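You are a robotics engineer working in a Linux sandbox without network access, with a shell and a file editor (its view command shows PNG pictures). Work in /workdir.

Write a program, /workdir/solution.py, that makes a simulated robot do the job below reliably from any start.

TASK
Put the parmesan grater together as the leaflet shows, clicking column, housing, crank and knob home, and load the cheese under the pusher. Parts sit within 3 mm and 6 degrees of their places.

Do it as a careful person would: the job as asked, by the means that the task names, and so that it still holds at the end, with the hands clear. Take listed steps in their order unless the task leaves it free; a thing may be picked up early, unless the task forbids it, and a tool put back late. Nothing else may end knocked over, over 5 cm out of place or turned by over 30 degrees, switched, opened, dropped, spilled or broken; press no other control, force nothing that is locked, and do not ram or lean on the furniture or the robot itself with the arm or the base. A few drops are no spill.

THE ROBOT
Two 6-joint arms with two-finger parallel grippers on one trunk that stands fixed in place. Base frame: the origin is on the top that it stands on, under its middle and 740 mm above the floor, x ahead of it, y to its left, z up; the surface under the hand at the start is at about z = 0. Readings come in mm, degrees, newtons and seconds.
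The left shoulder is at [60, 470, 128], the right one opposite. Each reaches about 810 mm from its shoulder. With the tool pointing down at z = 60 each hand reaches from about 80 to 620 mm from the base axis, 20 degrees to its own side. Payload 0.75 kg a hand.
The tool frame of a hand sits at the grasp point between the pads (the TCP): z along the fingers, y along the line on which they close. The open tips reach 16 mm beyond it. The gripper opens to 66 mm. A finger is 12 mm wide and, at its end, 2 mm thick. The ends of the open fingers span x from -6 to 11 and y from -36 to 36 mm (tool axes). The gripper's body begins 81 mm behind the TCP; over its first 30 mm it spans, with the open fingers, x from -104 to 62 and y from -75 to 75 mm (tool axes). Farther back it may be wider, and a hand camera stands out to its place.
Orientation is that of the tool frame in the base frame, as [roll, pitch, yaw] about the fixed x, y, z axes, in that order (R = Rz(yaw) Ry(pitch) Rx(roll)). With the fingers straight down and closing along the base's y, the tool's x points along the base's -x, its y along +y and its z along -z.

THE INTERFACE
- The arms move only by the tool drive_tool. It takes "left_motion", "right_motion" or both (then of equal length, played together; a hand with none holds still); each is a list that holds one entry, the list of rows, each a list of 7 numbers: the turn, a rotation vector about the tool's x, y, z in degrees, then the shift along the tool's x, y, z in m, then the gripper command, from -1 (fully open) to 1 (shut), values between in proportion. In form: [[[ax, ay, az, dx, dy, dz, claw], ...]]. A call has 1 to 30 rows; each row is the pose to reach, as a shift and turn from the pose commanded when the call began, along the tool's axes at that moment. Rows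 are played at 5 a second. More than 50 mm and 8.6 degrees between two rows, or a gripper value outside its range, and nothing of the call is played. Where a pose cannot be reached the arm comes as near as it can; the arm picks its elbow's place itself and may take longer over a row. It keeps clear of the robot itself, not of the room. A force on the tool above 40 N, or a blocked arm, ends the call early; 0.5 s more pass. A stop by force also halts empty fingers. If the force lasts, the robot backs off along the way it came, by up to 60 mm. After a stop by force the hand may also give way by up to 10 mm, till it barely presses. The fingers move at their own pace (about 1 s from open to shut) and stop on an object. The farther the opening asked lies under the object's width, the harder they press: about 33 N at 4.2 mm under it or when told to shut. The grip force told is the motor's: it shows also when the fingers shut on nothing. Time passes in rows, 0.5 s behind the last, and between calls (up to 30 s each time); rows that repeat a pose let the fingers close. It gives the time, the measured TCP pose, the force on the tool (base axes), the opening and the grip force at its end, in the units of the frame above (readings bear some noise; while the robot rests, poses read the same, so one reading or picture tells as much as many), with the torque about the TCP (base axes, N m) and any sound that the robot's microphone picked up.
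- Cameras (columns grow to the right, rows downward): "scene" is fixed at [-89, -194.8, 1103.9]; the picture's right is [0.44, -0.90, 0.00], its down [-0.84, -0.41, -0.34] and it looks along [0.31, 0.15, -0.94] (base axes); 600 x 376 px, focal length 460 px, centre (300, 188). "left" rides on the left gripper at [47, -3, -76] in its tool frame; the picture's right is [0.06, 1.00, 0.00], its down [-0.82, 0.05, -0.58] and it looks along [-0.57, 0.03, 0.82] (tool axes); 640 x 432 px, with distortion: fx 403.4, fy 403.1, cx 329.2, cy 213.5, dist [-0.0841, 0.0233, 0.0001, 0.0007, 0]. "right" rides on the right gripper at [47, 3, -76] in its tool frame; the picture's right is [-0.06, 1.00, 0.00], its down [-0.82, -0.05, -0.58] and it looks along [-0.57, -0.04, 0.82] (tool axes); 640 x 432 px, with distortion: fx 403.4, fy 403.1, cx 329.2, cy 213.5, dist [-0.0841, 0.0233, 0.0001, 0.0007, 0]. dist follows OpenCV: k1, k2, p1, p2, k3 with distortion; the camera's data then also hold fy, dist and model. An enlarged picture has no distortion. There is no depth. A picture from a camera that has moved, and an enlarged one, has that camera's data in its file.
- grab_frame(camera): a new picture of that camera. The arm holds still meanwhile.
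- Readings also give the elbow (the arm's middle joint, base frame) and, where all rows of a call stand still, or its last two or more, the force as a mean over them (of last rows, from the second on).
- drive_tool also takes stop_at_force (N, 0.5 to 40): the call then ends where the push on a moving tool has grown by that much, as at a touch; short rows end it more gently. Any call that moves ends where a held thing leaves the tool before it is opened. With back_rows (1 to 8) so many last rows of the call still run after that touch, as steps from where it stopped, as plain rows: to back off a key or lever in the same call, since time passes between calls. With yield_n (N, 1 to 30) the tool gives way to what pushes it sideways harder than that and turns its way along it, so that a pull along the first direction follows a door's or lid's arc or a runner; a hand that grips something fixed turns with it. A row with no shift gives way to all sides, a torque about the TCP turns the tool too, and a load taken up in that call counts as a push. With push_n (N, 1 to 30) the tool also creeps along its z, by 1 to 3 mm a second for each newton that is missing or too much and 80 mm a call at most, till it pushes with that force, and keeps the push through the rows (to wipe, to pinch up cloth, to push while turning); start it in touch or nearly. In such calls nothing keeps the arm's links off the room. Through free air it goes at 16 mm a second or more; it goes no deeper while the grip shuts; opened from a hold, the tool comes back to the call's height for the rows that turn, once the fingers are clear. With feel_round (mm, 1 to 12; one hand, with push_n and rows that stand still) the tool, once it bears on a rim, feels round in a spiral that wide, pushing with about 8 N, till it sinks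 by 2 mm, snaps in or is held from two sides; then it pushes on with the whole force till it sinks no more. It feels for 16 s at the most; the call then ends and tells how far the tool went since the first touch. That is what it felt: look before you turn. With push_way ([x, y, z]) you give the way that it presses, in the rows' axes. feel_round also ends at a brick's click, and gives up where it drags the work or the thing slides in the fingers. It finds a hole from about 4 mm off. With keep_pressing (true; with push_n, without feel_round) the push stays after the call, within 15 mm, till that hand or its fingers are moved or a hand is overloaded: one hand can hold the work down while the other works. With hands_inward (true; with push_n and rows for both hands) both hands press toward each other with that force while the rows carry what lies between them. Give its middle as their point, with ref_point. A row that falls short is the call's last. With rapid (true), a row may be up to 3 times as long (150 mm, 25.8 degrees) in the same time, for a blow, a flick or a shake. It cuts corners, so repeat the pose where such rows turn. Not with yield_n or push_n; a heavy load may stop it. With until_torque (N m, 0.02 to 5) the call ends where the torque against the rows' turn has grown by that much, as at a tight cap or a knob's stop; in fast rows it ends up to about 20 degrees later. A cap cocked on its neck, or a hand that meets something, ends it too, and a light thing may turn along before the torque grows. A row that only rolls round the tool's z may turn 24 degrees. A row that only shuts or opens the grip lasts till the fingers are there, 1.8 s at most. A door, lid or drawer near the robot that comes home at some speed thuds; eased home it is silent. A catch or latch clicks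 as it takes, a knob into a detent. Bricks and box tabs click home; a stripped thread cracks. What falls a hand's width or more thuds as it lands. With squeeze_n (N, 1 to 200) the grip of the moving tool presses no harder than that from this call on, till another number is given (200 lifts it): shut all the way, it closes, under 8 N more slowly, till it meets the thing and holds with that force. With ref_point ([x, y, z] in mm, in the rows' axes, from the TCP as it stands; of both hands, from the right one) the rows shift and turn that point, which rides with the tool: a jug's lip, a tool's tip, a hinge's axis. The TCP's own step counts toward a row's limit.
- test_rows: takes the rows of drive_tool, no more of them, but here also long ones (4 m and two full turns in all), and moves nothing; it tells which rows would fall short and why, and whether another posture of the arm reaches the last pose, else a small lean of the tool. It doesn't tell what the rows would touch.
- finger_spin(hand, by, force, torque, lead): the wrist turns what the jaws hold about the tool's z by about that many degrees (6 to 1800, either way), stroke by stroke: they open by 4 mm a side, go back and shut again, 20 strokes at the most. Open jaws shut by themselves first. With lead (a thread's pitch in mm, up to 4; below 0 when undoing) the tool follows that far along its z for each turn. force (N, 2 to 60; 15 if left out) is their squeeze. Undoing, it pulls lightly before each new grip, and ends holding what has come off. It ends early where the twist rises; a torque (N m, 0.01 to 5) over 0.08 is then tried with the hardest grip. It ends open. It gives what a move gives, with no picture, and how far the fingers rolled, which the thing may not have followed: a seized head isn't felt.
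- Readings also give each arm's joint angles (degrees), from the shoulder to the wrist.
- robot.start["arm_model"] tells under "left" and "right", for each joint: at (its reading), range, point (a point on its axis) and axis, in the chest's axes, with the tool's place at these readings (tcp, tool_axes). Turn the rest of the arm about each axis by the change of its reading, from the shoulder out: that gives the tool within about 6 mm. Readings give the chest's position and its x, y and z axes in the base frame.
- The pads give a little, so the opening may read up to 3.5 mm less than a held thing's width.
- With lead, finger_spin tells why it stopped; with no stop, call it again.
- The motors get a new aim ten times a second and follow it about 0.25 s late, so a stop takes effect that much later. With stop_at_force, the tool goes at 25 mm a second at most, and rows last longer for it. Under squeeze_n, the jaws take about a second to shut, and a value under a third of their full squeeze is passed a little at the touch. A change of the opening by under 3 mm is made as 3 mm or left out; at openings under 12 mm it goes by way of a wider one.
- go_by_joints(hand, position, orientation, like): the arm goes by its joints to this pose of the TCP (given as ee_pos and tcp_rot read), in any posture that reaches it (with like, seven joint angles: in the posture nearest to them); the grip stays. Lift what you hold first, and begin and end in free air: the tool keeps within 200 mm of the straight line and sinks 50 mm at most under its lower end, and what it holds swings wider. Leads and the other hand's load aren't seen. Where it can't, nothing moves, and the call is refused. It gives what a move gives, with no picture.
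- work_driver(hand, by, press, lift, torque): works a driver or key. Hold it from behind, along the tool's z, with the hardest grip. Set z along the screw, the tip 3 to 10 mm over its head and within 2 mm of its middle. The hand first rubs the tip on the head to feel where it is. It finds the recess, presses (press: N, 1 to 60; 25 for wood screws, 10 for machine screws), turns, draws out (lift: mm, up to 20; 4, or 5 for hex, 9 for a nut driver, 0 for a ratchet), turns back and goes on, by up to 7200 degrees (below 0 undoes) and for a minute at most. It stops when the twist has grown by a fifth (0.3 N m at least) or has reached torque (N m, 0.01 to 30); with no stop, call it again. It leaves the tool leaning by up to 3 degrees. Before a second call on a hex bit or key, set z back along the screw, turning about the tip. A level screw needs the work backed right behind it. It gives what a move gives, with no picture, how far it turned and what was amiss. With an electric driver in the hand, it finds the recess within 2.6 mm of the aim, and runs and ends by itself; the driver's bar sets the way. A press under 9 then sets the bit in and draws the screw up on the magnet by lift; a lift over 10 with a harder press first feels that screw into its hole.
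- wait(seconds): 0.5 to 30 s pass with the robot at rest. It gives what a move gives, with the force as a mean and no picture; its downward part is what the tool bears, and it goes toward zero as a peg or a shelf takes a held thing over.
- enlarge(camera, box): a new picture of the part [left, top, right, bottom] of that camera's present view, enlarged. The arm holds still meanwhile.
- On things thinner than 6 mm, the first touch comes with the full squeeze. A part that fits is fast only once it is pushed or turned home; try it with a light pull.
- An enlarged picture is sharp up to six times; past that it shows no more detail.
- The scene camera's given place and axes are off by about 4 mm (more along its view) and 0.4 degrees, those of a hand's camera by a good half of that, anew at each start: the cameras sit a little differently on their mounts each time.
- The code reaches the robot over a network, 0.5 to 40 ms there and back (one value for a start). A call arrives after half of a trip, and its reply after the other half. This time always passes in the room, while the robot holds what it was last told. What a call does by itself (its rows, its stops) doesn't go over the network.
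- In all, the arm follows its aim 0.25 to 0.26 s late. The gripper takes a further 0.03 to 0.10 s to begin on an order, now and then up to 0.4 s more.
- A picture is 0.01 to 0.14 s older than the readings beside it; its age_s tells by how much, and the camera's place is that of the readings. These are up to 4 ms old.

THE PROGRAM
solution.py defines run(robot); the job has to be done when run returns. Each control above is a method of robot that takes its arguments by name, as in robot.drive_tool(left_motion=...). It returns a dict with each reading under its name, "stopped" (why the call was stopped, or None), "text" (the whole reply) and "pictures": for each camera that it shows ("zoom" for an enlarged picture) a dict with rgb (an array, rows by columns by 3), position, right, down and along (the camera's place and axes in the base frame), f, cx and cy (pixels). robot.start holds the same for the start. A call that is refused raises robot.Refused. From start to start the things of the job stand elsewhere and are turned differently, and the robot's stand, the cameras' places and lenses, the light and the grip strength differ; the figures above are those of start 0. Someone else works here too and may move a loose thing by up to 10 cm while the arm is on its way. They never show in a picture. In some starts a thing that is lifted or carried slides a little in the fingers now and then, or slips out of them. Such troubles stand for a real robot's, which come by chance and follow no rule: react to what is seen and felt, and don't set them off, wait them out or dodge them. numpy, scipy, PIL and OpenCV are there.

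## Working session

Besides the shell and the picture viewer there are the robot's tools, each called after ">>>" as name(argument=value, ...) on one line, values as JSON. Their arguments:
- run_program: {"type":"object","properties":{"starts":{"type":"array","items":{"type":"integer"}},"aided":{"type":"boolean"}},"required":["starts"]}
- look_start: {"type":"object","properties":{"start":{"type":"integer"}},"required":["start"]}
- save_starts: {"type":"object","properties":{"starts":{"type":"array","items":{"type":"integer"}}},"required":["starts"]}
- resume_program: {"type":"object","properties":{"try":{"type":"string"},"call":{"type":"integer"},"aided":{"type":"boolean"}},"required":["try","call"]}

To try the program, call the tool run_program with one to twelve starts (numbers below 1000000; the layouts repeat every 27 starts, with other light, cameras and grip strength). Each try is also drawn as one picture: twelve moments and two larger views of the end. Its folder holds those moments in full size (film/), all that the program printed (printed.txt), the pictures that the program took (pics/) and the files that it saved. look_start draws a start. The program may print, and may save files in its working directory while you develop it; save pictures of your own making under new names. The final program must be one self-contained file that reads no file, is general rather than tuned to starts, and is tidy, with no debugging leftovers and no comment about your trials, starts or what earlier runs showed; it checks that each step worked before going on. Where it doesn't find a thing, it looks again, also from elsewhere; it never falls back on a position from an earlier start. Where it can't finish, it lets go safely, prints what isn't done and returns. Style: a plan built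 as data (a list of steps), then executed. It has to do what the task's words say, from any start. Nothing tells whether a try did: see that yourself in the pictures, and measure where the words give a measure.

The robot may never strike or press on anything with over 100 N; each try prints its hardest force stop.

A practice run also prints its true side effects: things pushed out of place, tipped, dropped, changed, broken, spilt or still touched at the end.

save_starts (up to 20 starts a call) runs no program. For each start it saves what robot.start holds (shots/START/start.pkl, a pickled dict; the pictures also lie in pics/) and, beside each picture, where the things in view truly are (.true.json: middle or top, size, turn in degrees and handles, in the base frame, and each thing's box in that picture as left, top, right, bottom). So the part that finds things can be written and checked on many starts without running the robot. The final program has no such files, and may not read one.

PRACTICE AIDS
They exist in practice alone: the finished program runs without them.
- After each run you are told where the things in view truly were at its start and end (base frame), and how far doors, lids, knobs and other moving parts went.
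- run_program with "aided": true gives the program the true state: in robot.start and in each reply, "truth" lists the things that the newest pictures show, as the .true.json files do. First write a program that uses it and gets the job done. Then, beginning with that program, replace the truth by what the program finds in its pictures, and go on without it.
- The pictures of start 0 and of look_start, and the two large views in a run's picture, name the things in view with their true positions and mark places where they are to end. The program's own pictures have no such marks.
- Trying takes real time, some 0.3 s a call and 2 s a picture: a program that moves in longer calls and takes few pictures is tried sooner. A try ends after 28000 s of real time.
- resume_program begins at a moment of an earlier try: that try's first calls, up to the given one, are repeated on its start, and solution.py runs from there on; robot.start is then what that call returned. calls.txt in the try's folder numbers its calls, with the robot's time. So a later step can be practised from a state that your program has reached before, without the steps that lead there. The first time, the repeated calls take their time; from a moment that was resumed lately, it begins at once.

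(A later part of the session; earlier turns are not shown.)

```bash
cd /workdir && python3 - <<'E'
import pickle, numpy as np, cv2, json
from PIL import Image
for a in (0,1):
    ims=[]
    for s in range(a*9,a*9+9):
        d=pickle.load(open(f'shots/{s}/start.pkl','rb'))
        ims.append(d['pictures']['scene']['rgb'])
    Image.fromarray(np.vstack([np.hstack(ims[i*3:i*3+3]) for i in range(3)])).save(f'pics/scenes{a}.png')
for s in range(20):
    d=pickle.load(open(f'shots/{s}/start.pkl','rb'))
    p=d['pictures']
    print(s,p['scene']['position'],p['scene']['along'],p['scene']['f'],p['scene']['rgb'].shape,p['left']['f'],p['left']['cx'],p['left']['cy'],p['left'].get('dist'),p['left']['rgb'].shape,d['chest position'],d['arm_model']['left']['point'][0],d['left_ee_pos'],d['right_ee_pos'])
names={}
for s in range(20):
    seen={}
    for c in('scene','left','right'):
        for t in json.load(open(f'shots/{s}/pics/000_{c}.true.json'))['things']:
            seen[t['name']]=t
    for n,t in seen.items(): names.setdefault(n,[]).append((s,t))
for n,l in names.items():
    print(n)
    for s,t in l: print('  ',s,t['centre'],t['size'],t['yaw'],t['tilt'],t['foot_top_z'], {k:v for k,v in t.items() if k not in('name','centre','size','yaw','tilt','foot_top_z','box')})
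E
python3 -m pip list 2>/dev/null; ls $(python3 -c "import numpy,os;print(os.path.dirname(os.path.dirname(numpy.__file__)))")
```

```text
0 [ -89.  -194.8 1103.9] [ 0.3089  0.1517 -0.9389] 460.4 (376, 600, 3) 403.4 329.2 213.5 [-0.0841  0.0233  0.0001  0.0007  0.    ] (432, 640, 3) [0.0, -0.1, 127.9] [60.0, 470.0, -48.0] [334.0, 115.7, 259.0] [326.2, -133.9, 259.6]
1 [-606.4  984.9 1301.3] [ 0.4679 -0.5754 -0.6708] 516.5 (376, 600, 3) 403.4 329.2 213.5 [-0.0841  0.0233  0.0001  0.0007  0.    ] (432, 640, 3) [-0.1, 0.2, 128.1] [60.0, 470.0, -48.0] [338.3, 101.9, 259.0] [322.7, -143.3, 259.6]
2 [-242.8  686.1 1182.4] [ 0.3865 -0.4954 -0.778 ] 516.5 (376, 600, 3) 403.4 329.2 213.5 [-0.0841  0.0233  0.0001  0.0007  0.    ] (432, 640, 3) [-0.0, -0.0, 128.1] [60.0, 470.0, -48.0] [341.8, 88.2, 258.5] [259.3, -128.2, 301.9]
3 [-571.  1062.5 1348.5] [ 0.404  -0.5813 -0.7063] 516.5 (376, 600, 3) 403.4 329.2 213.5 [-0.0841  0.0233  0.0001  0.0007  0.    ] (432, 640, 3) [-0.0, 0.1, 127.9] [60.0, 470.0, -48.0] [289.6, 204.4, 309.3] [285.8, -29.0, 258.1]
4 [-116.5 1009.9  990.4] [ 0.2418 -0.7009 -0.671 ] 516.5 (376, 600, 3) 403.4 329.2 213.5 [-0.0841  0.0233  0.0001  0.0007  0.    ] (432, 640, 3) [0.1, -0.3, 127.9] [60.0, 470.0, -48.0] [280.4, 216.8, 307.6] [286.8, -19.3, 257.9]
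5 [-127.1 -456.6  989.3] [ 0.3129  0.3441 -0.8852] 394.4 (376, 600, 3) 403.4 329.2 213.5 [-0.0841  0.0233  0.0001  0.0007  0.    ] (432, 640, 3) [0.1, 0.1, 128.1] [60.0, 470.0, -48.0] [338.3, 101.7, 258.7] [316.4, -157.5, 259.9]
6 [-630.4 1096.9 1220.8] [ 0.4542 -0.6436 -0.616 ] 516.5 (376, 600, 3) 403.4 329.2 213.5 [-0.0841  0.0233  0.0001  0.0007  0.    ] (432, 640, 3) [-0.1, -0.2, 128.0] [60.0, 470.0, -48.0] [317.0, 156.0, 259.9] [334.0, -113.7, 259.2]
7 [  77.  -268.5 1107.2] [ 0.0679  0.1996 -0.9775] 359.9 (376, 600, 3) 403.4 329.2 213.5 [-0.0841  0.0233  0.0001  0.0007  0.    ] (432, 640, 3) [0.0, -0.0, 128.3] [60.0, 470.0, -48.0] [334.8, 112.9, 258.9] [260.1, -123.8, 303.1]
8 [  69.4 -352.4 1052.3] [ 0.0777  0.2444 -0.9665] 394.1 (376, 600, 3) 403.4 329.2 213.5 [-0.0841  0.0233  0.0001  0.0007  0.    ] (432, 640, 3) [0.3, 0.1, 128.0] [60.0, 470.0, -48.0] [283.4, 57.8, 294.0] [396.0, -468.4, 287.7]
9 [-308.3  593.   646.5] [ 0.5578 -0.639  -0.5296] 508.9 (376, 600, 3) 403.4 329.2 213.5 [-0.0841  0.0233  0.0001  0.0007  0.    ] (432, 640, 3) [0.0, -0.1, 128.0] [60.0, 470.0, -48.0] [346.7, 69.0, 257.9] [317.1, -155.4, 259.8]
10 [-301.   966.2 1515.3] [ 0.3196 -0.4969 -0.8068] 516.5 (376, 600, 3) 403.4 329.2 213.5 [-0.0841  0.0233  0.0001  0.0007  0.    ] (432, 640, 3) [-0.0, 0.0, 128.1] [60.0, 470.0, -48.0] [300.9, 291.5, 261.2] [284.2, -42.1, 258.2]
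11 [-115.3 1028.1  899.7] [ 0.2775 -0.7515 -0.5985] 516.5 (376, 600, 3) 403.4 329.2 213.5 [-0.0841  0.0233  0.0001  0.0007  0.    ] (432, 640, 3) [-0.1, -0.0, 128.1] [60.0, 470.0, -48.0] [283.1, 213.4, 324.0] [283.8, -46.3, 258.4]
12 [-413.2  651.6 1052.8] [ 0.4602 -0.5446 -0.7011] 516.5 (376, 600, 3) 403.4 329.2 213.5 [-0.0841  0.0233  0.0001  0.0007  0.    ] (432, 640, 3) [-0.2, -0.1, 127.9] [60.0, 470.0, -48.0] [339.5, 97.8, 258.5] [340.2, -242.9, 260.7]
13 [  68.6 -179.  1116. ] [ 0.0787  0.116  -0.9901] 341.6 (376, 600, 3) 403.4 329.2 213.5 [-0.0841  0.0233  0.0001  0.0007  0.    ] (432, 640, 3) [0.0, -0.1, 128.0] [60.0, 470.0, -48.0] [280.3, 71.9, 286.7] [303.3, -180.8, 260.4]
14 [-123.2 -452.1 1001.7] [ 0.3381  0.5012 -0.7965] 454.2 (376, 600, 3) 403.4 329.2 213.5 [-0.0841  0.0233  0.0001  0.0007  0.    ] (432, 640, 3) [0.0, 0.1, 128.0] [60.0, 470.0, -48.0] [348.4, 443.1, 308.9] [299.9, -469.4, 323.9]
15 [ -94.7 -486.5 1001.3] [ 0.3009  0.4965 -0.8142] 415.9 (376, 600, 3) 403.4 329.2 213.5 [-0.0841  0.0233  0.0001  0.0007  0.    ] (432, 640, 3) [0.1, -0.0, 128.1] [60.0, 470.0, -48.0] [290.4, 203.2, 309.0] [396.4, -470.8, 302.3]
16 [-453.1  780.3 1514.8] [ 0.3605 -0.4805 -0.7995] 516.5 (376, 600, 3) 403.4 329.2 213.5 [-0.0841  0.0233  0.0001  0.0007  0.    ] (432, 640, 3) [-0.0, 0.1, 127.9] [60.0, 470.0, -48.0] [326.7, 134.7, 259.1] [311.8, -167.0, 260.6]
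17 [-267.2 1070.3 1520.5] [ 0.3054 -0.5307 -0.7906] 516.5 (376, 600, 3) 403.4 329.2 213.5 [-0.0841  0.0233  0.0001  0.0007  0.    ] (432, 640, 3) [0.1, 0.1, 127.7] [60.0, 470.0, -48.0] [296.9, 295.4, 340.6] [283.6, -46.8, 258.9]
18 [-429.7  874.8 1462.1] [ 0.3418 -0.5192 -0.7834] 516.5 (376, 600, 3) 403.4 329.2 213.5 [-0.0841  0.0233  0.0001  0.0007  0.    ] (432, 640, 3) [0.0, 0.1, 127.9] [60.0, 470.0, -48.0] [327.9, 132.5, 259.7] [330.4, -123.4, 259.2]
19 [ -81.6 -177.8 1079.6] [ 0.2775  0.1194 -0.9533] 385.9 (376, 600, 3) 403.4 329.2 213.5 [-0.0841  0.0233  0.0001  0.0007  0.    ] (432, 640, 3) [0.0, -0.1, 127.8] [60.0, 470.0, -48.0] [297.3, 192.0, 260.2] [300.3, -469.6, 324.0]
grater base
   0 [341.0, -35.0, 19.0] [230.0, 120.0, 38.0] -86.0 0 [0.0, 38.0] {}
   1 [267.0, -22.0, 19.0] [230.0, 120.0, 38.0] -93.0 0 [0.0, 38.0] {}
   2 [324.0, -12.0, 19.0] [230.0, 120.0, 38.0] -90.0 0 [0.0, 38.0] {}
   3 [325.0, 74.0, 19.0] [230.0, 120.0, 38.0] -93.0 0 [0.0, 38.0] {}
   4 [327.0, 62.0, 19.0] [230.0, 120.0, 38.0] -91.0 0 [0.0, 38.0] {}
   5 [296.0, -25.0, 19.0] [230.0, 120.0, 38.0] -76.0 0 [0.0, 38.0] {}
   6 [318.0, -15.0, 19.0] [230.0, 120.0, 38.0] -87.0 0 [0.0, 38.0] {}
   7 [272.0, -38.0, 19.0] [230.0, 120.0, 38.0] -86.0 0 [0.0, 38.0] {}
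   8 [347.0, -14.0, 19.0] [230.0, 120.0, 38.0] -100.0 0 [0.0, 38.0] {}
   9 [291.0, -29.0, 19.0] [230.0, 120.0, 38.0] -109.0 0 [0.0, 38.0] {}
   10 [319.0, 81.0, 19.0] [230.0, 120.0, 38.0] -107.0 0 [0.0, 38.0] {}
   11 [313.0, 98.0, 19.0] [230.0, 120.0, 38.0] -88.0 0 [0.0, 38.0] {}
   12 [355.0, -45.0, 19.0] [230.0, 120.0, 38.0] -93.0 0 [0.0, 38.0] {}
   13 [270.0, -27.0, 19.0] [230.0, 120.0, 38.0] -102.0 0 [0.0, 38.0] {}
   14 [278.0, 128.0, 19.0] [230.0, 120.0, 38.0] -106.0 0 [0.0, 38.0] {}
   15 [340.0, 81.0, 19.0] [230.0, 120.0, 38.0] -78.0 0 [0.0, 38.0] {}
   16 [309.0, -12.0, 19.0] [230.0, 120.0, 38.0] -96.0 0 [0.0, 38.0] {}
   17 [277.0, 87.0, 19.0] [230.0, 120.0, 38.0] -87.0 0 [0.0, 38.0] {}
   18 [321.0, -24.0, 19.0] [230.0, 120.0, 38.0] -100.0 0 [0.0, 38.0] {}
   19 [273.0, 81.0, 19.0] [230.0, 120.0, 38.0] -93.0 0 [0.0, 38.0] {}
cheese bowl
   0 [371.0, 247.0, 35.0] [96.0, 96.0, 47.0] -81.0 0 [12.0, 59.0] {}
   1 [366.0, 251.0, 35.0] [96.0, 96.0, 47.0] -89.0 0 [12.0, 59.0] {}
   2 [387.0, 224.0, 35.0] [96.0, 96.0, 47.0] -92.0 0 [12.0, 59.0] {}
   3 [347.0, 338.0, 35.0] [96.0, 96.0, 47.0] -89.0 0 [12.0, 59.0] {}
   4 [392.0, 305.0, 35.0] [96.0, 96.0, 47.0] -90.0 0 [12.0, 59.0] {}
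   5 [392.0, 205.0, 35.0] [96.0, 96.0, 47.0] -90.0 0 [12.0, 59.0] {}
   6 [377.0, 266.0, 35.0] [96.0, 96.0, 47.0] -162.0 0 [12.0, 59.0] {}
   7 [306.0, 229.0, 35.0] [96.0, 96.0, 47.0] -100.0 0 [12.0, 59.0] {}
   8 [357.0, 238.0, 35.0] [96.0, 96.0, 47.0] -97.0 0 [12.0, 59.0] {}
   9 [383.0, 327.0, 35.0] [96.0, 96.0, 47.0] -15.0 0 [12.0, 59.0] {}
   10 [394.0, 380.0, 35.0] [96.0, 96.0, 47.0] -180.0 0 [12.0, 59.0] {}
   11 [401.0, 334.0, 35.0] [96.0, 96.0, 47.0] 8.0 0 [12.0, 59.0] {}
   12 [378.0, 246.0, 35.0] [96.0, 96.0, 47.0] -91.0 0 [12.0, 59.0] {}
   13 [337.0, 255.0, 35.0] [96.0, 96.0, 47.0] -80.0 0 [12.0, 59.0] {}
   14 [395.0, 483.0, 35.0] [96.0, 96.0, 47.0] -13.0 0 [12.0, 59.0] {}
   15 [380.0, 330.0, 35.0] [96.0, 96.0, 47.0] -88.0 0 [12.0, 59.0] {}
   16 [409.0, 271.0, 35.0] [96.0, 96.0, 47.0] 166.0 0 [12.0, 59.0] {}
   17 [350.0, 429.0, 35.0] [96.0, 96.0, 47.0] -124.0 0 [12.0, 59.0] {}
   18 [406.0, 245.0, 35.0] [96.0, 96.0, 47.0] 5.0 0 [12.0, 59.0] {}
   19 [392.0, 305.0, 35.0] [96.0, 96.0, 47.0] -90.0 0 [12.0, 59.0] {}
grating drum
   0 [206.0, 243.0, 46.0] [52.0, 52.0, 104.0] -64.0 90 [20.0, 72.0] {}
   1 [202.0, 270.0, 46.0] [52.0, 52.0, 104.0] -72.0 90 [20.0, 72.0] {}
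   2 [224.0, 252.0, 46.0] [52.0, 52.0, 104.0] -74.0 90 [20.0, 72.0] {}
   3 [218.0, 333.0, 46.0] [52.0, 52.0, 104.0] -69.0 90 [20.0, 72.0] {}
   4 [228.0, 326.0, 46.0] [52.0, 52.0, 104.0] -69.0 90 [20.0, 72.0] {}
   5 [228.0, 226.0, 46.0] [52.0, 52.0, 104.0] -70.0 90 [20.0, 72.0] {}
   6 [228.0, 226.0, 46.0] [52.0, 52.0, 104.0] -71.0 90 [20.0, 72.0] {}
   7 [148.0, 278.0, 46.0] [52.0, 52.0, 104.0] -83.0 90 [20.0, 72.0] {}
   8 [197.0, 278.0, 46.0] [52.0, 52.0, 104.0] -80.0 90 [20.0, 72.0] {}
   9 [204.0, 283.0, 46.0] [52.0, 52.0, 104.0] -75.0 90 [20.0, 72.0] {}
   10 [218.0, 376.0, 46.0] [52.0, 52.0, 104.0] -80.0 90 [20.0, 72.0] {}
   11 [223.0, 343.0, 46.0] [52.0, 52.0, 104.0] -66.0 90 [20.0, 72.0] {}
   12 [215.0, 271.0, 46.0] [52.0, 52.0, 104.0] -75.0 90 [20.0, 72.0] {}
   13 [167.0, 250.0, 46.0] [52.0, 52.0, 104.0] -70.0 90 [20.0, 72.0] {}
   14 [214.0, 397.0, 46.0] [52.0, 52.0, 104.0] -73.0 90 [20.0, 72.0] {}
   15 [215.0, 345.0, 46.0] [52.0, 52.0, 104.0] -72.0 90 [20.0, 72.0] {}
   16 [228.0, 226.0, 46.0] [52.0, 52.0, 104.0] -64.0 90 [20.0, 72.0] {}
   17 [216.0, 362.0, 46.0] [52.0, 52.0, 104.0] -80.0 90 [20.0, 72.0] {}
   18 [228.0, 226.0, 46.0] [52.0, 52.0, 104.0] -68.0 90 [20.0, 72.0] {}
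   19 [228.0, 326.0, 46.0] [52.0, 52.0, 104.0] -74.0 90 [20.0, 72.0] {}
grater hopper
   0 [455.0, -412.0, 24.0] [60.0, 60.0, 32.0] 76.0 15 [-2.0, 50.0] {}
   1 [372.0, -383.0, 28.0] [60.0, 60.0, 32.0] 170.0 0 [12.0, 44.0] {}
   2 [447.0, -329.0, 28.0] [60.0, 60.0, 32.0] -15.0 0 [12.0, 44.0] {}
   3 [417.0, -288.0, 28.0] [60.0, 60.0, 32.0] -101.0 0 [12.0, 44.0] {}
   4 [348.0, -253.0, 28.0] [60.0, 60.0, 32.0] 1.0 0 [12.0, 44.0] {}
   5 [420.0, -418.0, 23.0] [60.0, 60.0, 32.0] -96.0 17 [-2.0, 48.0] {}
   6 [455.0, -406.0, 24.0] [60.0, 60.0, 32.0] 157.0 13 [-2.0, 49.0] {}
   7 [397.0, -391.0, 28.0] [60.0, 60.0, 32.0] -136.0 0 [12.0, 44.0] {}
   8 [392.0, -307.0, 28.0] [60.0, 60.0, 32.0] 81.0 0 [12.0, 44.0] {}
   9 [368.0, -353.0, 28.0] [60.0, 60.0, 32.0] -164.0 0 [12.0, 44.0] {}
   10 [379.0, -277.0, 28.0] [60.0, 60.0, 32.0] -90.0 0 [12.0, 44.0] {}
   11 [443.0, -296.0, 25.0] [60.0, 60.0, 32.0] -119.0 17 [-2.0, 52.0] {}
   12 [407.0, -383.0, 28.0] [60.0, 60.0, 32.0] -54.0 0 [12.0, 44.0] {}
   13 [445.0, -357.0, 28.0] [60.0, 60.0, 32.0] -84.0 0 [12.0, 44.0] {}
   14 [423.0, -266.0, 25.0] [60.0, 60.0, 32.0] -127.0 15 [-2.0, 51.0] {}
   15 [434.0, -262.0, 28.0] [60.0, 60.0, 32.0] -113.0 0 [12.0, 44.0] {}
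   16 [420.0, -371.0, 28.0] [60.0, 60.0, 32.0] 153.0 0 [12.0, 44.0] {}
   17 [408.0, -300.0, 28.0] [60.0, 60.0, 32.0] -50.0 0 [12.0, 44.0] {}
   18 [371.0, -395.0, 28.0] [60.0, 60.0, 32.0] -64.0 0 [12.0, 44.0] {}
   19 [410.0, -295.0, 25.0] [60.0, 60.0, 32.0] 35.0 17 [-2.0, 52.0] {}
parmesan chunk
   0 [345.0, 341.0, 28.0] [31.0, 31.0, 31.0] -147.0 0 [12.0, 43.0] {}
   1 [356.0, 333.0, 28.0] [31.0, 31.0, 31.0] -138.0 0 [12.0, 43.0] {}
   2 [415.0, 305.0, 28.0] [31.0, 31.0, 31.0] 65.0 0 [12.0, 43.0] {}
   3 [207.0, 468.0, 16.0] [31.0, 31.0, 31.0] -163.0 90 [0.0, 31.0] {}
   4 [335.0, 469.0, 16.0] [31.0, 31.0, 31.0] -109.0 90 [0.0, 31.0] {}
   5 [305.0, 366.0, 16.0] [31.0, 31.0, 31.0] -135.0 90 [0.0, 31.0] {}
   6 [261.0, 367.0, 16.0] [31.0, 31.0, 31.0] 0.0 90 [0.0, 31.0] {}
   7 [324.0, 322.0, 28.0] [31.0, 31.0, 31.0] 1.0 0 [12.0, 43.0] {}
   8 [266.0, 218.0, 28.0] [31.0, 31.0, 31.0] 77.0 0 [12.0, 43.0] {}
   9 [298.0, 228.0, 28.0] [31.0, 31.0, 31.0] 106.0 0 [12.0, 43.0] {}
   10 [272.0, 348.0, 28.0] [31.0, 31.0, 31.0] 12.0 0 [12.0, 43.0] {}
   11 [292.0, 295.0, 28.0] [31.0, 31.0, 31.0] -52.0 0 [12.0, 43.0] {}
   12 [296.0, 291.0, 28.0] [31.0, 31.0, 31.0] -107.0 0 [12.0, 43.0] {}
   13 [240.0, 310.0, 28.0] [31.0, 31.0, 31.0] 31.0 0 [12.0, 43.0] {}
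   14 [316.0, 344.0, 28.0] [31.0, 31.0, 31.0] -16.0 0 [12.0, 43.0] {}
   15 [310.0, 440.0, 28.0] [31.0, 31.0, 31.0] 56.0 0 [12.0, 43.0] {}
   16 [274.0, 350.0, 21.0] [31.0, 31.0, 31.0] 96.0 24 [0.0, 41.0] {}
   17 [441.0, 390.0, 28.0] [31.0, 31.0, 31.0] 178.0 0 [12.0, 43.0] {}
   18 [240.0, 367.0, 16.0] [31.0, 31.0, 31.0] -102.0 90 [0.0, 31.0] {}
   19 [338.0, 407.0, 28.0] [31.0, 31.0, 31.0] -73.0 0 [12.0, 43.0] {}
cheese pusher
   0 [299.0, -361.0, 45.0] [42.0, 42.0, 66.0] -85.0 0 [12.0, 78.0] {}
   1 [295.0, -239.0, 45.0] [42.0, 42.0, 66.0] 83.0 0 [12.0, 78.0] {}
   2 [315.0, -306.0, 45.0] [42.0, 42.0, 66.0] 174.0 0 [12.0, 78.0] {}
   3 [201.0, -108.0, 45.0] [42.0, 42.0, 66.0] 13.0 0 [12.0, 78.0] {}
   4 [329.0, -99.0, 45.0] [42.0, 42.0, 66.0] -85.0 0 [12.0, 78.0] {}
   5 [522.0, -313.0, 19.0] [42.0, 42.0, 66.0] 111.0 85 [-5.0, 43.0] {}
   6 [289.0, -326.0, 45.0] [42.0, 42.0, 66.0] -23.0 0 [12.0, 78.0] {}
   7 [281.0, -301.0, 45.0] [42.0, 42.0, 66.0] -174.0 0 [12.0, 78.0] {}
   8 [313.0, -205.0, 45.0] [42.0, 42.0, 66.0] 139.0 0 [12.0, 78.0] {}
   9 [311.0, -261.0, 45.0] [42.0, 42.0, 66.0] -37.0 0 [12.0, 78.0] {}
   10 [291.0, -97.0, 45.0] [42.0, 42.0, 66.0] -54.0 0 [12.0, 78.0] {}
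   11 [299.0, -223.0, 45.0] [42.0, 42.0, 66.0] -113.0 0 [12.0, 78.0] {}
   12 [259.0, -291.0, 45.0] [42.0, 42.0, 66.0] 170.0 0 [12.0, 78.0] {}
   13 [317.0, -197.0, 45.0] [42.0, 42.0, 66.0] 92.0 0 [12.0, 78.0] {}
   14 [343.0, -180.0, 45.0] [42.0, 42.0, 66.0] 180.0 0 [12.0, 78.0] {}
   15 [287.0, -132.0, 45.0] [42.0, 42.0, 66.0] 152.0 0 [12.0, 78.0] {}
   16 [527.0, -286.0, 19.0] [42.0, 42.0, 66.0] -171.0 85 [-5.0, 43.0] {}
   17 [218.0, -91.0, 45.0] [42.0, 42.0, 66.0] -173.0 0 [12.0, 78.0] {}
   18 [311.0, -244.0, 45.0] [42.0, 42.0, 66.0] -154.0 0 [12.0, 78.0] {}
   19 [297.0, -217.0, 45.0] [42.0, 42.0, 66.0] -58.0 0 [12.0, 78.0] {}
grater column
   0 [228.0, -266.0, 53.0] [30.0, 38.0, 82.0] -172.0 0 [12.0, 94.0] {}
   1 [163.0, -239.0, 41.0] [30.0, 38.0, 82.0] -11.0 0 [0.0, 82.0] {}
   2 [136.0, -344.0, 41.0] [30.0, 38.0, 82.0] 4.0 0 [0.0, 82.0] {}
   3 [102.0, -302.0, 15.0] [30.0, 38.0, 82.0] -43.0 90 [0.0, 30.0] {}
   4 [112.0, -255.0, 15.0] [30.0, 38.0, 82.0] -165.0 90 [0.0, 30.0] {}
   5 [138.0, -351.0, 41.0] [30.0, 38.0, 82.0] -66.0 0 [0.0, 82.0] {}
   6 [149.0, -243.0, 41.0] [30.0, 38.0, 82.0] 123.0 0 [0.0, 82.0] {}
   7 [129.0, -321.0, 41.0] [30.0, 38.0, 82.0] 3.0 0 [0.0, 82.0] {}
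   8 [154.0, -369.0, 41.0] [30.0, 38.0, 82.0] 121.0 0 [0.0, 82.0] {}
   9 [195.0, -269.0, 53.0] [30.0, 38.0, 82.0] 53.0 0 [12.0, 94.0] {}
   10 [156.0, -293.0, 41.0] [30.0, 38.0, 82.0] 96.0 0 [0.0, 82.0] {}
   11 [231.0, -215.0, 53.0] [30.0, 38.0, 82.0] -64.0 0 [12.0, 94.0] {}
   12 [189.0, -294.0, 53.0] [30.0, 38.0, 82.0] 171.0 0 [12.0, 94.0] {}
   13 [161.0, -344.0, 41.0] [30.0, 38.0, 82.0] -143.0 0 [0.0, 82.0] {}
   14 [179.0, -116.0, 53.0] [30.0, 38.0, 82.0] 143.0 0 [12.0, 94.0] {}
   15 [128.0, -226.0, 41.0] [30.0, 38.0, 82.0] -89.0 0 [0.0, 82.0] {}
   16 [89.0, -303.0, 19.0] [30.0, 38.0, 82.0] 91.0 90 [0.0, 38.0] {}
   17 [95.0, -170.0, 19.0] [30.0, 38.0, 82.0] -102.0 90 [0.0, 38.0] {}
   18 [149.0, -220.0, 41.0] [30.0, 38.0, 82.0] -127.0 0 [0.0, 82.0] {}
   19 [157.0, -291.0, 41.0] [30.0, 38.0, 82.0] 7.0 0 [0.0, 82.0] {}
grater housing
   0 [349.0, -221.0, 71.0] [68.0, 56.0, 118.0] 58.0 0 [12.0, 130.0] {}
   1 [405.0, -292.0, 71.0] [68.0, 56.0, 118.0] 176.0 0 [12.0, 130.0] {}
   2 [371.0, -203.0, 71.0] [68.0, 56.0, 118.0] -99.0 0 [12.0, 130.0] {}
   3 [386.0, -108.0, 71.0] [68.0, 56.0, 118.0] -41.0 0 [12.0, 130.0] {}
   4 [440.0, -110.0, 71.0] [68.0, 56.0, 118.0] -14.0 0 [12.0, 130.0] {}
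   5 [307.0, -236.0, 71.0] [68.0, 56.0, 118.0] -102.0 0 [12.0, 130.0] {}
   6 [455.0, -219.0, 71.0] [68.0, 56.0, 118.0] -75.0 0 [12.0, 130.0] {}
   7 [486.0, -92.0, 34.0] [68.0, 56.0, 118.0] 124.0 90 [0.0, 68.0] {}
   8 [428.0, -198.0, 71.0] [68.0, 56.0, 118.0] 60.0 0 [12.0, 130.0] {}
   9 [389.0, -250.0, 71.0] [68.0, 56.0, 118.0] -86.0 0 [12.0, 130.0] {}
   10 [369.0, -182.0, 71.0] [68.0, 56.0, 118.0] 121.0 0 [12.0, 130.0] {}
   11 [431.0, -103.0, 71.0] [68.0, 56.0, 118.0] 43.0 0 [12.0, 130.0] {}
   12 [448.0, -244.0, 71.0] [68.0, 56.0, 118.0] 115.0 0 [12.0, 130.0] {}
   13 [544.0, -273.0, 28.0] [68.0, 56.0, 118.0] -57.0 90 [0.0, 56.0] {}
   14 [420.0, -63.0, 71.0] [68.0, 56.0, 118.0] 144.0 0 [12.0, 130.0] {}
   15 [107.0, -33.0, 34.0] [68.0, 56.0, 118.0] 164.0 90 [0.0, 68.0] {}
   16 [457.0, -200.0, 71.0] [68.0, 56.0, 118.0] 75.0 0 [12.0, 130.0] {}
   17 [417.0, -104.0, 71.0] [68.0, 56.0, 118.0] 179.0 0 [12.0, 130.0] {}
   18 [582.0, -267.0, 29.0] [68.0, 56.0, 118.0] 102.0 97 [-8.0, 66.0] {}
   19 [481.0, -134.0, 51.0] [68.0, 56.0, 118.0] -178.0 48 [-13.0, 116.0] {}
grater crank
   0 [225.0, -393.0, 26.0] [84.0, 26.0, 27.0] 135.0 0 [12.0, 39.0] {}
   1 [202.0, -380.0, 26.0] [84.0, 26.0, 27.0] -83.0 0 [12.0, 39.0] {}
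   2 [217.0, -286.0, 26.0] [84.0, 26.0, 27.0] -15.0 0 [12.0, 39.0] {}
   3 [228.0, -227.0, 26.0] [84.0, 26.0, 27.0] -90.0 0 [12.0, 39.0] {}
   4 [207.0, -295.0, 26.0] [84.0, 26.0, 27.0] -115.0 0 [12.0, 39.0] {}
   5 [194.0, -252.0, 26.0] [84.0, 26.0, 27.0] 102.0 0 [12.0, 39.0] {}
   6 [194.0, -313.0, 26.0] [84.0, 26.0, 27.0] -4.0 0 [12.0, 39.0] {}
   7 [234.0, -383.0, 26.0] [84.0, 26.0, 27.0] -138.0 0 [12.0, 39.0] {}
   8 [133.0, -265.0, 14.0] [84.0, 26.0, 27.0] 123.0 0 [0.0, 27.0] {}
   9 [173.0, -348.0, 23.0] [84.0, 26.0, 27.0] 46.0 16 [-1.0, 47.0] {}
   10 [159.0, -181.0, 21.0] [84.0, 26.0, 27.0] -34.0 11 [-1.0, 42.0] {}
   11 [130.0, -218.0, 14.0] [84.0, 26.0, 27.0] -46.0 0 [0.0, 27.0] {}
   12 [222.0, -373.0, 26.0] [84.0, 26.0, 27.0] 38.0 0 [12.0, 39.0] {}
   13 [143.0, -252.0, 14.0] [84.0, 26.0, 27.0] 85.0 0 [0.0, 27.0] {}
   14 [145.0, -198.0, 20.0] [84.0, 26.0, 27.0] 34.0 10 [-1.0, 40.0] {}
   15 [186.0, -314.0, 22.0] [84.0, 26.0, 27.0] 60.0 13 [-1.0, 44.0] {}
   16 [232.0, -351.0, 26.0] [84.0, 26.0, 27.0] -109.0 0 [12.0, 39.0] {}
   17 [203.0, -274.0, 26.0] [84.0, 26.0, 27.0] 117.0 0 [12.0, 39.0] {}
   18 [148.0, -304.0, 20.0] [84.0, 26.0, 27.0] 22.0 9 [-1.0, 40.0] {}
   19 [211.0, -201.0, 26.0] [84.0, 26.0, 27.0] 103.0 0 [12.0, 39.0] {}
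grater knob
   0 [344.0, -317.0, 29.0] [25.0, 25.0, 33.0] 9.0 0 [12.0, 45.0] {}
   2 [437.0, -200.0, 29.0] [25.0, 25.0, 33.0] -72.0 0 [12.0, 45.0] {}
   3 [304.0, -97.0, 29.0] [25.0, 25.0, 33.0] 171.0 0 [12.0, 45.0] {}
   4 [165.0, -78.0, 12.0] [25.0, 25.0, 33.0] -97.0 88 [-6.0, 30.0] {}
   5 [270.0, -369.0, 29.0] [25.0, 25.0, 33.0] -94.0 0 [12.0, 45.0] {}
   6 [369.0, -406.0, 17.0] [25.0, 25.0, 33.0] -9.0 0 [0.0, 33.0] {}
   7 [454.0, -310.0, 29.0] [25.0, 25.0, 33.0] 96.0 0 [12.0, 45.0] {}
   8 [277.0, -335.0, 29.0] [25.0, 25.0, 33.0] -176.0 0 [12.0, 45.0] {}
   9 [436.0, -185.0, 29.0] [25.0, 25.0, 33.0] -86.0 0 [12.0, 45.0] {}
   10 [287.0, -225.0, 29.0] [25.0, 25.0, 33.0] -136.0 0 [12.0, 45.0] {}
   11 [308.0, -280.0, 29.0] [25.0, 25.0, 33.0] 56.0 0 [12.0, 45.0] {}
   12 [245.0, -200.0, 29.0] [25.0, 25.0, 33.0] 22.0 0 [12.0, 45.0] {}
   13 [266.0, -257.0, 29.0] [25.0, 25.0, 33.0] -143.0 0 [12.0, 45.0] {}
   14 [333.0, -251.0, 29.0] [25.0, 25.0, 33.0] -115.0 0 [12.0, 45.0] {}
   15 [303.0, -259.0, 29.0] [25.0, 25.0, 33.0] -92.0 0 [12.0, 45.0] {}
   16 [287.0, -311.0, 29.0] [25.0, 25.0, 33.0] -9.0 0 [12.0, 45.0] {}
   17 [326.0, -124.0, 29.0] [25.0, 25.0, 33.0] -69.0 0 [12.0, 45.0] {}
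   18 [448.0, -397.0, 29.0] [25.0, 25.0, 33.0] -28.0 0 [12.0, 45.0] {}
   19 [210.0, -104.0, 29.0] [25.0, 25.0, 33.0] 61.0 0 [12.0, 45.0] {}
small parts board
   0 [296.0, 261.0, 13.0] [200.0, 270.0, 25.0] -81.0 0 [0.0, 25.0] {}
   1 [294.0, 275.0, 13.0] [200.0, 270.0, 25.0] -89.0 0 [0.0, 25.0] {}
   2 [316.0, 252.0, 13.0] [200.0, 270.0, 25.0] -92.0 0 [0.0, 25.0] {}
   3 [310.0, 340.0, 13.0] [200.0, 270.0, 25.0] -88.0 0 [0.0, 25.0] {}
   4 [320.0, 330.0, 13.0] [200.0, 270.0, 25.0] -90.0 0 [0.0, 25.0] {}
   5 [320.0, 230.0, 13.0] [200.0, 270.0, 25.0] -90.0 0 [0.0, 25.0] {}
   6 [320.0, 230.0, 13.0] [200.0, 270.0, 25.0] -90.0 0 [0.0, 25.0] {}
   7 [240.0, 266.0, 13.0] [200.0, 270.0, 25.0] -100.0 0 [0.0, 25.0] {}
   8 [289.0, 272.0, 13.0] [200.0, 270.0, 25.0] -97.0 0 [0.0, 25.0] {}
   9 [296.0, 278.0, 13.0] [200.0, 270.0, 25.0] -96.0 0 [0.0, 25.0] {}
   10 [309.0, 363.0, 13.0] [200.0, 270.0, 25.0] -101.0 0 [0.0, 25.0] {}
   11 [315.0, 347.0, 13.0] [200.0, 270.0, 25.0] -90.0 0 [0.0, 25.0] {}
   12 [307.0, 272.0, 13.0] [200.0, 270.0, 25.0] -91.0 0 [0.0, 25.0] {}
   13 [259.0, 252.0, 13.0] [200.0, 270.0, 25.0] -91.0 0 [0.0, 25.0] {}
   14 [306.0, 396.0, 13.0] [200.0, 270.0, 25.0] -93.0 0 [0.0, 25.0] {}
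   15 [307.0, 352.0, 13.0] [200.0, 270.0, 25.0] -88.0 0 [0.0, 25.0] {}
   16 [320.0, 230.0, 13.0] [200.0, 270.0, 25.0] -90.0 0 [0.0, 25.0] {}
   17 [308.0, 352.0, 13.0] [200.0, 270.0, 25.0] -98.0 0 [0.0, 25.0] {}
   18 [320.0, 230.0, 13.0] [200.0, 270.0, 25.0] -90.0 0 [0.0, 25.0] {}
   19 [320.0, 330.0, 13.0] [200.0, 270.0, 25.0] -90.0 0 [0.0, 25.0] {}
wide parts board
   0 [336.0, -295.0, 12.0] [220.0, 270.0, 23.0] -86.0 0 [0.0, 23.0] {}
   1 [320.0, -290.0, 12.0] [220.0, 270.0, 23.0] -90.0 0 [0.0, 23.0] {}
   2 [320.0, -283.0, 12.0] [220.0, 270.0, 23.0] -87.0 0 [0.0, 23.0] {}
   3 [320.0, -190.0, 12.0] [220.0, 270.0, 23.0] -90.0 0 [0.0, 23.0] {}
   4 [320.0, -190.0, 12.0] [220.0, 270.0, 23.0] -90.0 0 [0.0, 23.0] {}
   5 [320.0, -290.0, 12.0] [220.0, 270.0, 23.0] -90.0 0 [0.0, 23.0] {}
   6 [325.0, -285.0, 12.0] [220.0, 270.0, 23.0] -89.0 0 [0.0, 23.0] {}
   7 [320.0, -290.0, 12.0] [220.0, 270.0, 23.0] -91.0 0 [0.0, 23.0] {}
   8 [320.0, -290.0, 12.0] [220.0, 270.0, 23.0] -90.0 0 [0.0, 23.0] {}
   9 [317.0, -297.0, 12.0] [220.0, 270.0, 23.0] -86.0 0 [0.0, 23.0] {}
   10 [320.0, -190.0, 12.0] [220.0, 270.0, 23.0] -90.0 0 [0.0, 23.0] {}
   11 [320.0, -190.0, 12.0] [220.0, 270.0, 23.0] -90.0 0 [0.0, 23.0] {}
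   12 [320.0, -290.0, 12.0] [220.0, 270.0, 23.0] -90.0 0 [0.0, 23.0] {}
   13 [320.0, -290.0, 12.0] [220.0, 270.0, 23.0] -90.0 0 [0.0, 23.0] {}
   15 [320.0, -189.0, 12.0] [220.0, 270.0, 23.0] -92.0 0 [0.0, 23.0] {}
   16 [326.0, -286.0, 12.0] [220.0, 270.0, 23.0] -94.0 0 [0.0, 23.0] {}
   17 [320.0, -194.0, 12.0] [220.0, 270.0, 23.0] -90.0 0 [0.0, 23.0] {}
   18 [320.0, -290.0, 12.0] [220.0, 270.0, 23.0] -90.0 0 [0.0, 23.0] {}
   19 [299.0, -185.0, 12.0] [220.0, 270.0, 23.0] -83.0 0 [0.0, 23.0] {}
leaflet
   0 [606.0, -32.0, 133.0] [420.0, 193.0, 265.0] -90.0 0 [0.0, 265.0] {}
   1 [588.0, -69.0, 133.0] [420.0, 193.0, 265.0] -91.0 0 [0.0, 265.0] {}
   2 [600.0, -51.0, 133.0] [420.0, 193.0, 265.0] -94.0 0 [0.0, 265.0] {}
   3 [609.0, 35.0, 133.0] [420.0, 193.0, 265.0] -88.0 0 [0.0, 265.0] {}
   4 [594.0, 82.0, 133.0] [420.0, 193.0, 265.0] -90.0 0 [0.0, 265.0] {}
   5 [610.0, -52.0, 133.0] [420.0, 193.0, 265.0] -89.0 0 [0.0, 265.0] {}
   6 [612.0, -48.0, 133.0] [420.0, 193.0, 265.0] -90.0 0 [0.0, 265.0] {}
   7 [614.0, -17.0, 133.0] [420.0, 193.0, 265.0] -89.0 0 [0.0, 265.0] {}
   8 [599.0, -17.0, 133.0] [420.0, 193.0, 265.0] -88.0 0 [0.0, 265.0] {}
   9 [601.0, -43.0, 133.0] [420.0, 193.0, 265.0] -89.0 0 [0.0, 265.0] {}
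   10 [602.0, 27.0, 133.0] [420.0, 193.0, 265.0] -91.0 0 [0.0, 265.0] {}
   11 [609.0, 79.0, 133.0] [420.0, 193.0, 265.0] -88.0 0 [0.0, 265.0] {}
   12 [610.0, -25.0, 133.0] [420.0, 193.0, 265.0] -90.0 0 [0.0, 265.0] {}
   13 [615.0, -14.0, 133.0] [420.0, 193.0, 265.0] -90.0 0 [0.0, 265.0] {}
   15 [603.0, 57.0, 133.0] [420.0, 193.0, 265.0] -90.0 0 [0.0, 265.0] {}
   16 [611.0, -41.0, 133.0] [420.0, 193.0, 265.0] -91.0 0 [0.0, 265.0] {}
   17 [607.0, 84.0, 133.0] [420.0, 193.0, 265.0] -91.0 0 [0.0, 265.0] {}
   18 [597.0, -26.0, 133.0] [420.0, 193.0, 265.0] -86.0 0 [0.0, 265.0] {}
   19 [596.0, 75.0, 133.0] [420.0, 193.0, 265.0] -90.0 0 [0.0, 265.0] {}
roasting pan
   0 [550.0, 375.0, 12.0] [316.0, 142.0, 24.0] -90.0 0 [0.0, 24.0] {}
   1 [550.0, 375.0, 12.0] [316.0, 142.0, 24.0] -90.0 0 [0.0, 24.0] {}
   2 [550.0, 375.0, 12.0] [316.0, 142.0, 24.0] -90.0 0 [0.0, 24.0] {}
   5 [550.0, 375.0, 12.0] [316.0, 142.0, 24.0] -90.0 0 [0.0, 24.0] {}
   6 [550.0, 375.0, 12.0] [316.0, 142.0, 24.0] -90.0 0 [0.0, 24.0] {}
   7 [550.0, 375.0, 12.0] [316.0, 142.0, 24.0] -90.0 0 [0.0, 24.0] {}
   9 [550.0, 375.0, 12.0] [316.0, 142.0, 24.0] -90.0 0 [0.0, 24.0] {}
   10 [550.0, 475.0, 12.0] [316.0, 142.0, 24.0] -90.0 0 [0.0, 24.0] {}
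   12 [550.0, 375.0, 12.0] [316.0, 142.0, 24.0] -90.0 0 [0.0, 24.0] {}
   14 [550.0, 525.0, 12.0] [316.0, 142.0, 24.0] -90.0 0 [0.0, 24.0] {}
   16 [550.0, 375.0, 12.0] [316.0, 142.0, 24.0] -90.0 0 [0.0, 24.0] {}
   18 [550.0, 375.0, 12.0] [316.0, 142.0, 24.0] -90.0 0 [0.0, 24.0] {}
orange t-shirt
OpenGL
PIL
__pycache__
absl
absl_py-2.2.2.dist-info
etils
etils-1.12.0.dist-info
fsspec
fsspec-2024.12.0.dist-info
glfw
glfw-2.10.0.dist-info
importlib_resources
importlib_resources-6.4.4.dist-info
mujoco
mujoco-3.10.0.dist-info
mujoco.libs
numpy
numpy-2.3.5.dist-info
numpy.libs
pillow-12.3.0.dist-info
pillow.libs
pyopengl-3.1.10.dist-info
scipy
scipy-1.16.1.dist-info
scipy.libs
typing_extensions-4.15.0.dist-info
typing_extensions.py
zipp
zipp-3.21.0.dist-infoTraceback (most recent call last):
  File "<stdin>", line 22, in <module>
KeyError: 'size'
```

View /workdir/pics/scenes0.png

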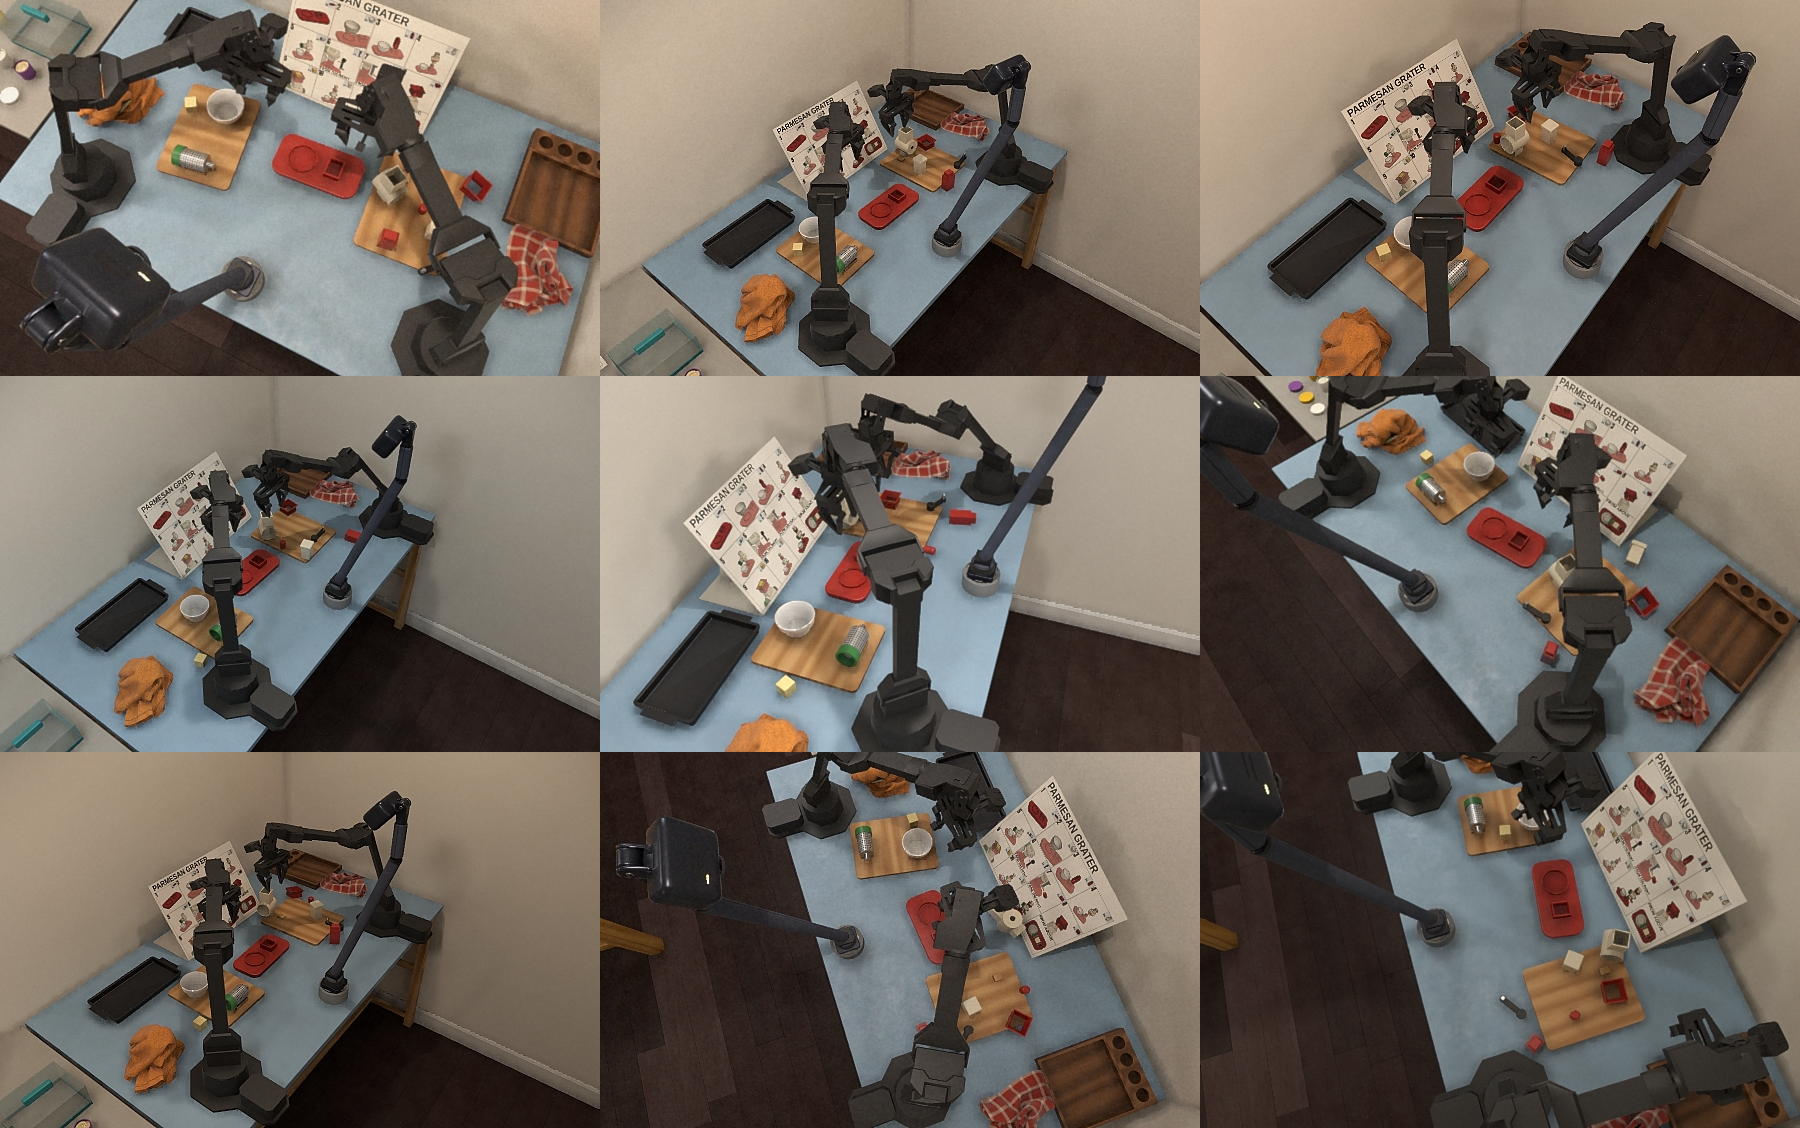

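>>> save_starts(starts=[20,21,22,23,24,25,26,27,34,46])

```text
shots/20: start.pkl, pics/000_scene.true.json, pics/000_right.true.json, pics/000_left.true.json
shots/21: start.pkl, pics/000_scene.true.json, pics/000_right.true.json, pics/000_left.true.json
shots/22: start.pkl, pics/000_scene.true.json, pics/000_right.true.json, pics/000_left.true.json
shots/23: start.pkl, pics/000_scene.true.json, pics/000_right.true.json, pics/000_left.true.json
shots/24: start.pkl, pics/000_scene.true.json, pics/000_right.true.json, pics/000_left.true.json
shots/25: start.pkl, pics/000_scene.true.json, pics/000_right.true.json, pics/000_left.true.json
shots/26: start.pkl, pics/000_scene.true.json, pics/000_right.true.json, pics/000_left.true.json
shots/27: start.pkl, pics/000_scene.true.json, pics/000_right.true.json, pics/000_left.true.json
shots/34: start.pkl, pics/000_scene.true.json, pics/000_right.true.json, pics/000_left.true.json
shots/46: start.pkl, pics/000_scene.true.json, pics/000_right.true.json, pics/000_left.true.json
```

```bash
cd /workdir && mkdir -p dev && cat > solution.py <<'E'
import numpy as np, pickle, time
from scipy.spatial.transform import Rotation as Rot
from PIL import Image

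def run(robot):
    print(robot.start.keys())
    print([a for a in dir(robot) if not a.startswith('_')])
    t=time.time()
    r=robot.enlarge(camera='scene', box=[380,0,560,205])
    print(time.time()-t, r.keys(), r['text'], {k:(v if k!='rgb' else v.shape) for k,v in r['pictures']['zoom'].items()})
    for box in ([380,0,480,100],[420,40,520,140],[450,100,550,200],[390,100,490,200],[380,50,480,150],[290,160,450,310],[250,0,400,190]):
        t=time.time()
        r=robot.enlarge(camera='scene', box=box)
        print(time.time()-t, {k:(v if k!='rgb' else v.shape) for k,v in r['pictures']['zoom'].items()})
    t=time.time()
    r=robot.drive_tool(left_motion=[[[0,0,0,0,0,-0.01,-1]]])
    print(time.time()-t, {k:v for k,v in r.items() if k!='pictures'}, r['pictures'].keys())
    t=time.time()
    r=robot.grab_frame(camera='left')
    print(time.time()-t, {k:v for k,v in r.items() if k!='pictures'}, r['pictures'].keys())
    t=time.time()
    r=robot.test_rows(left_motion=[[[0,0,0,0,0,-0.01,-1],[0,0,0,-0.6,0,-0.01,-1]]])
    print(time.time()-t, {k:v for k,v in r.items() if k!='pictures'}, r['pictures'].keys())
    t=time.time()
    r=robot.wait(seconds=0.5)
    print(time.time()-t, {k:v for k,v in r.items() if k!='pictures'}, r['pictures'].keys())
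E
```

```text
(no output)
```

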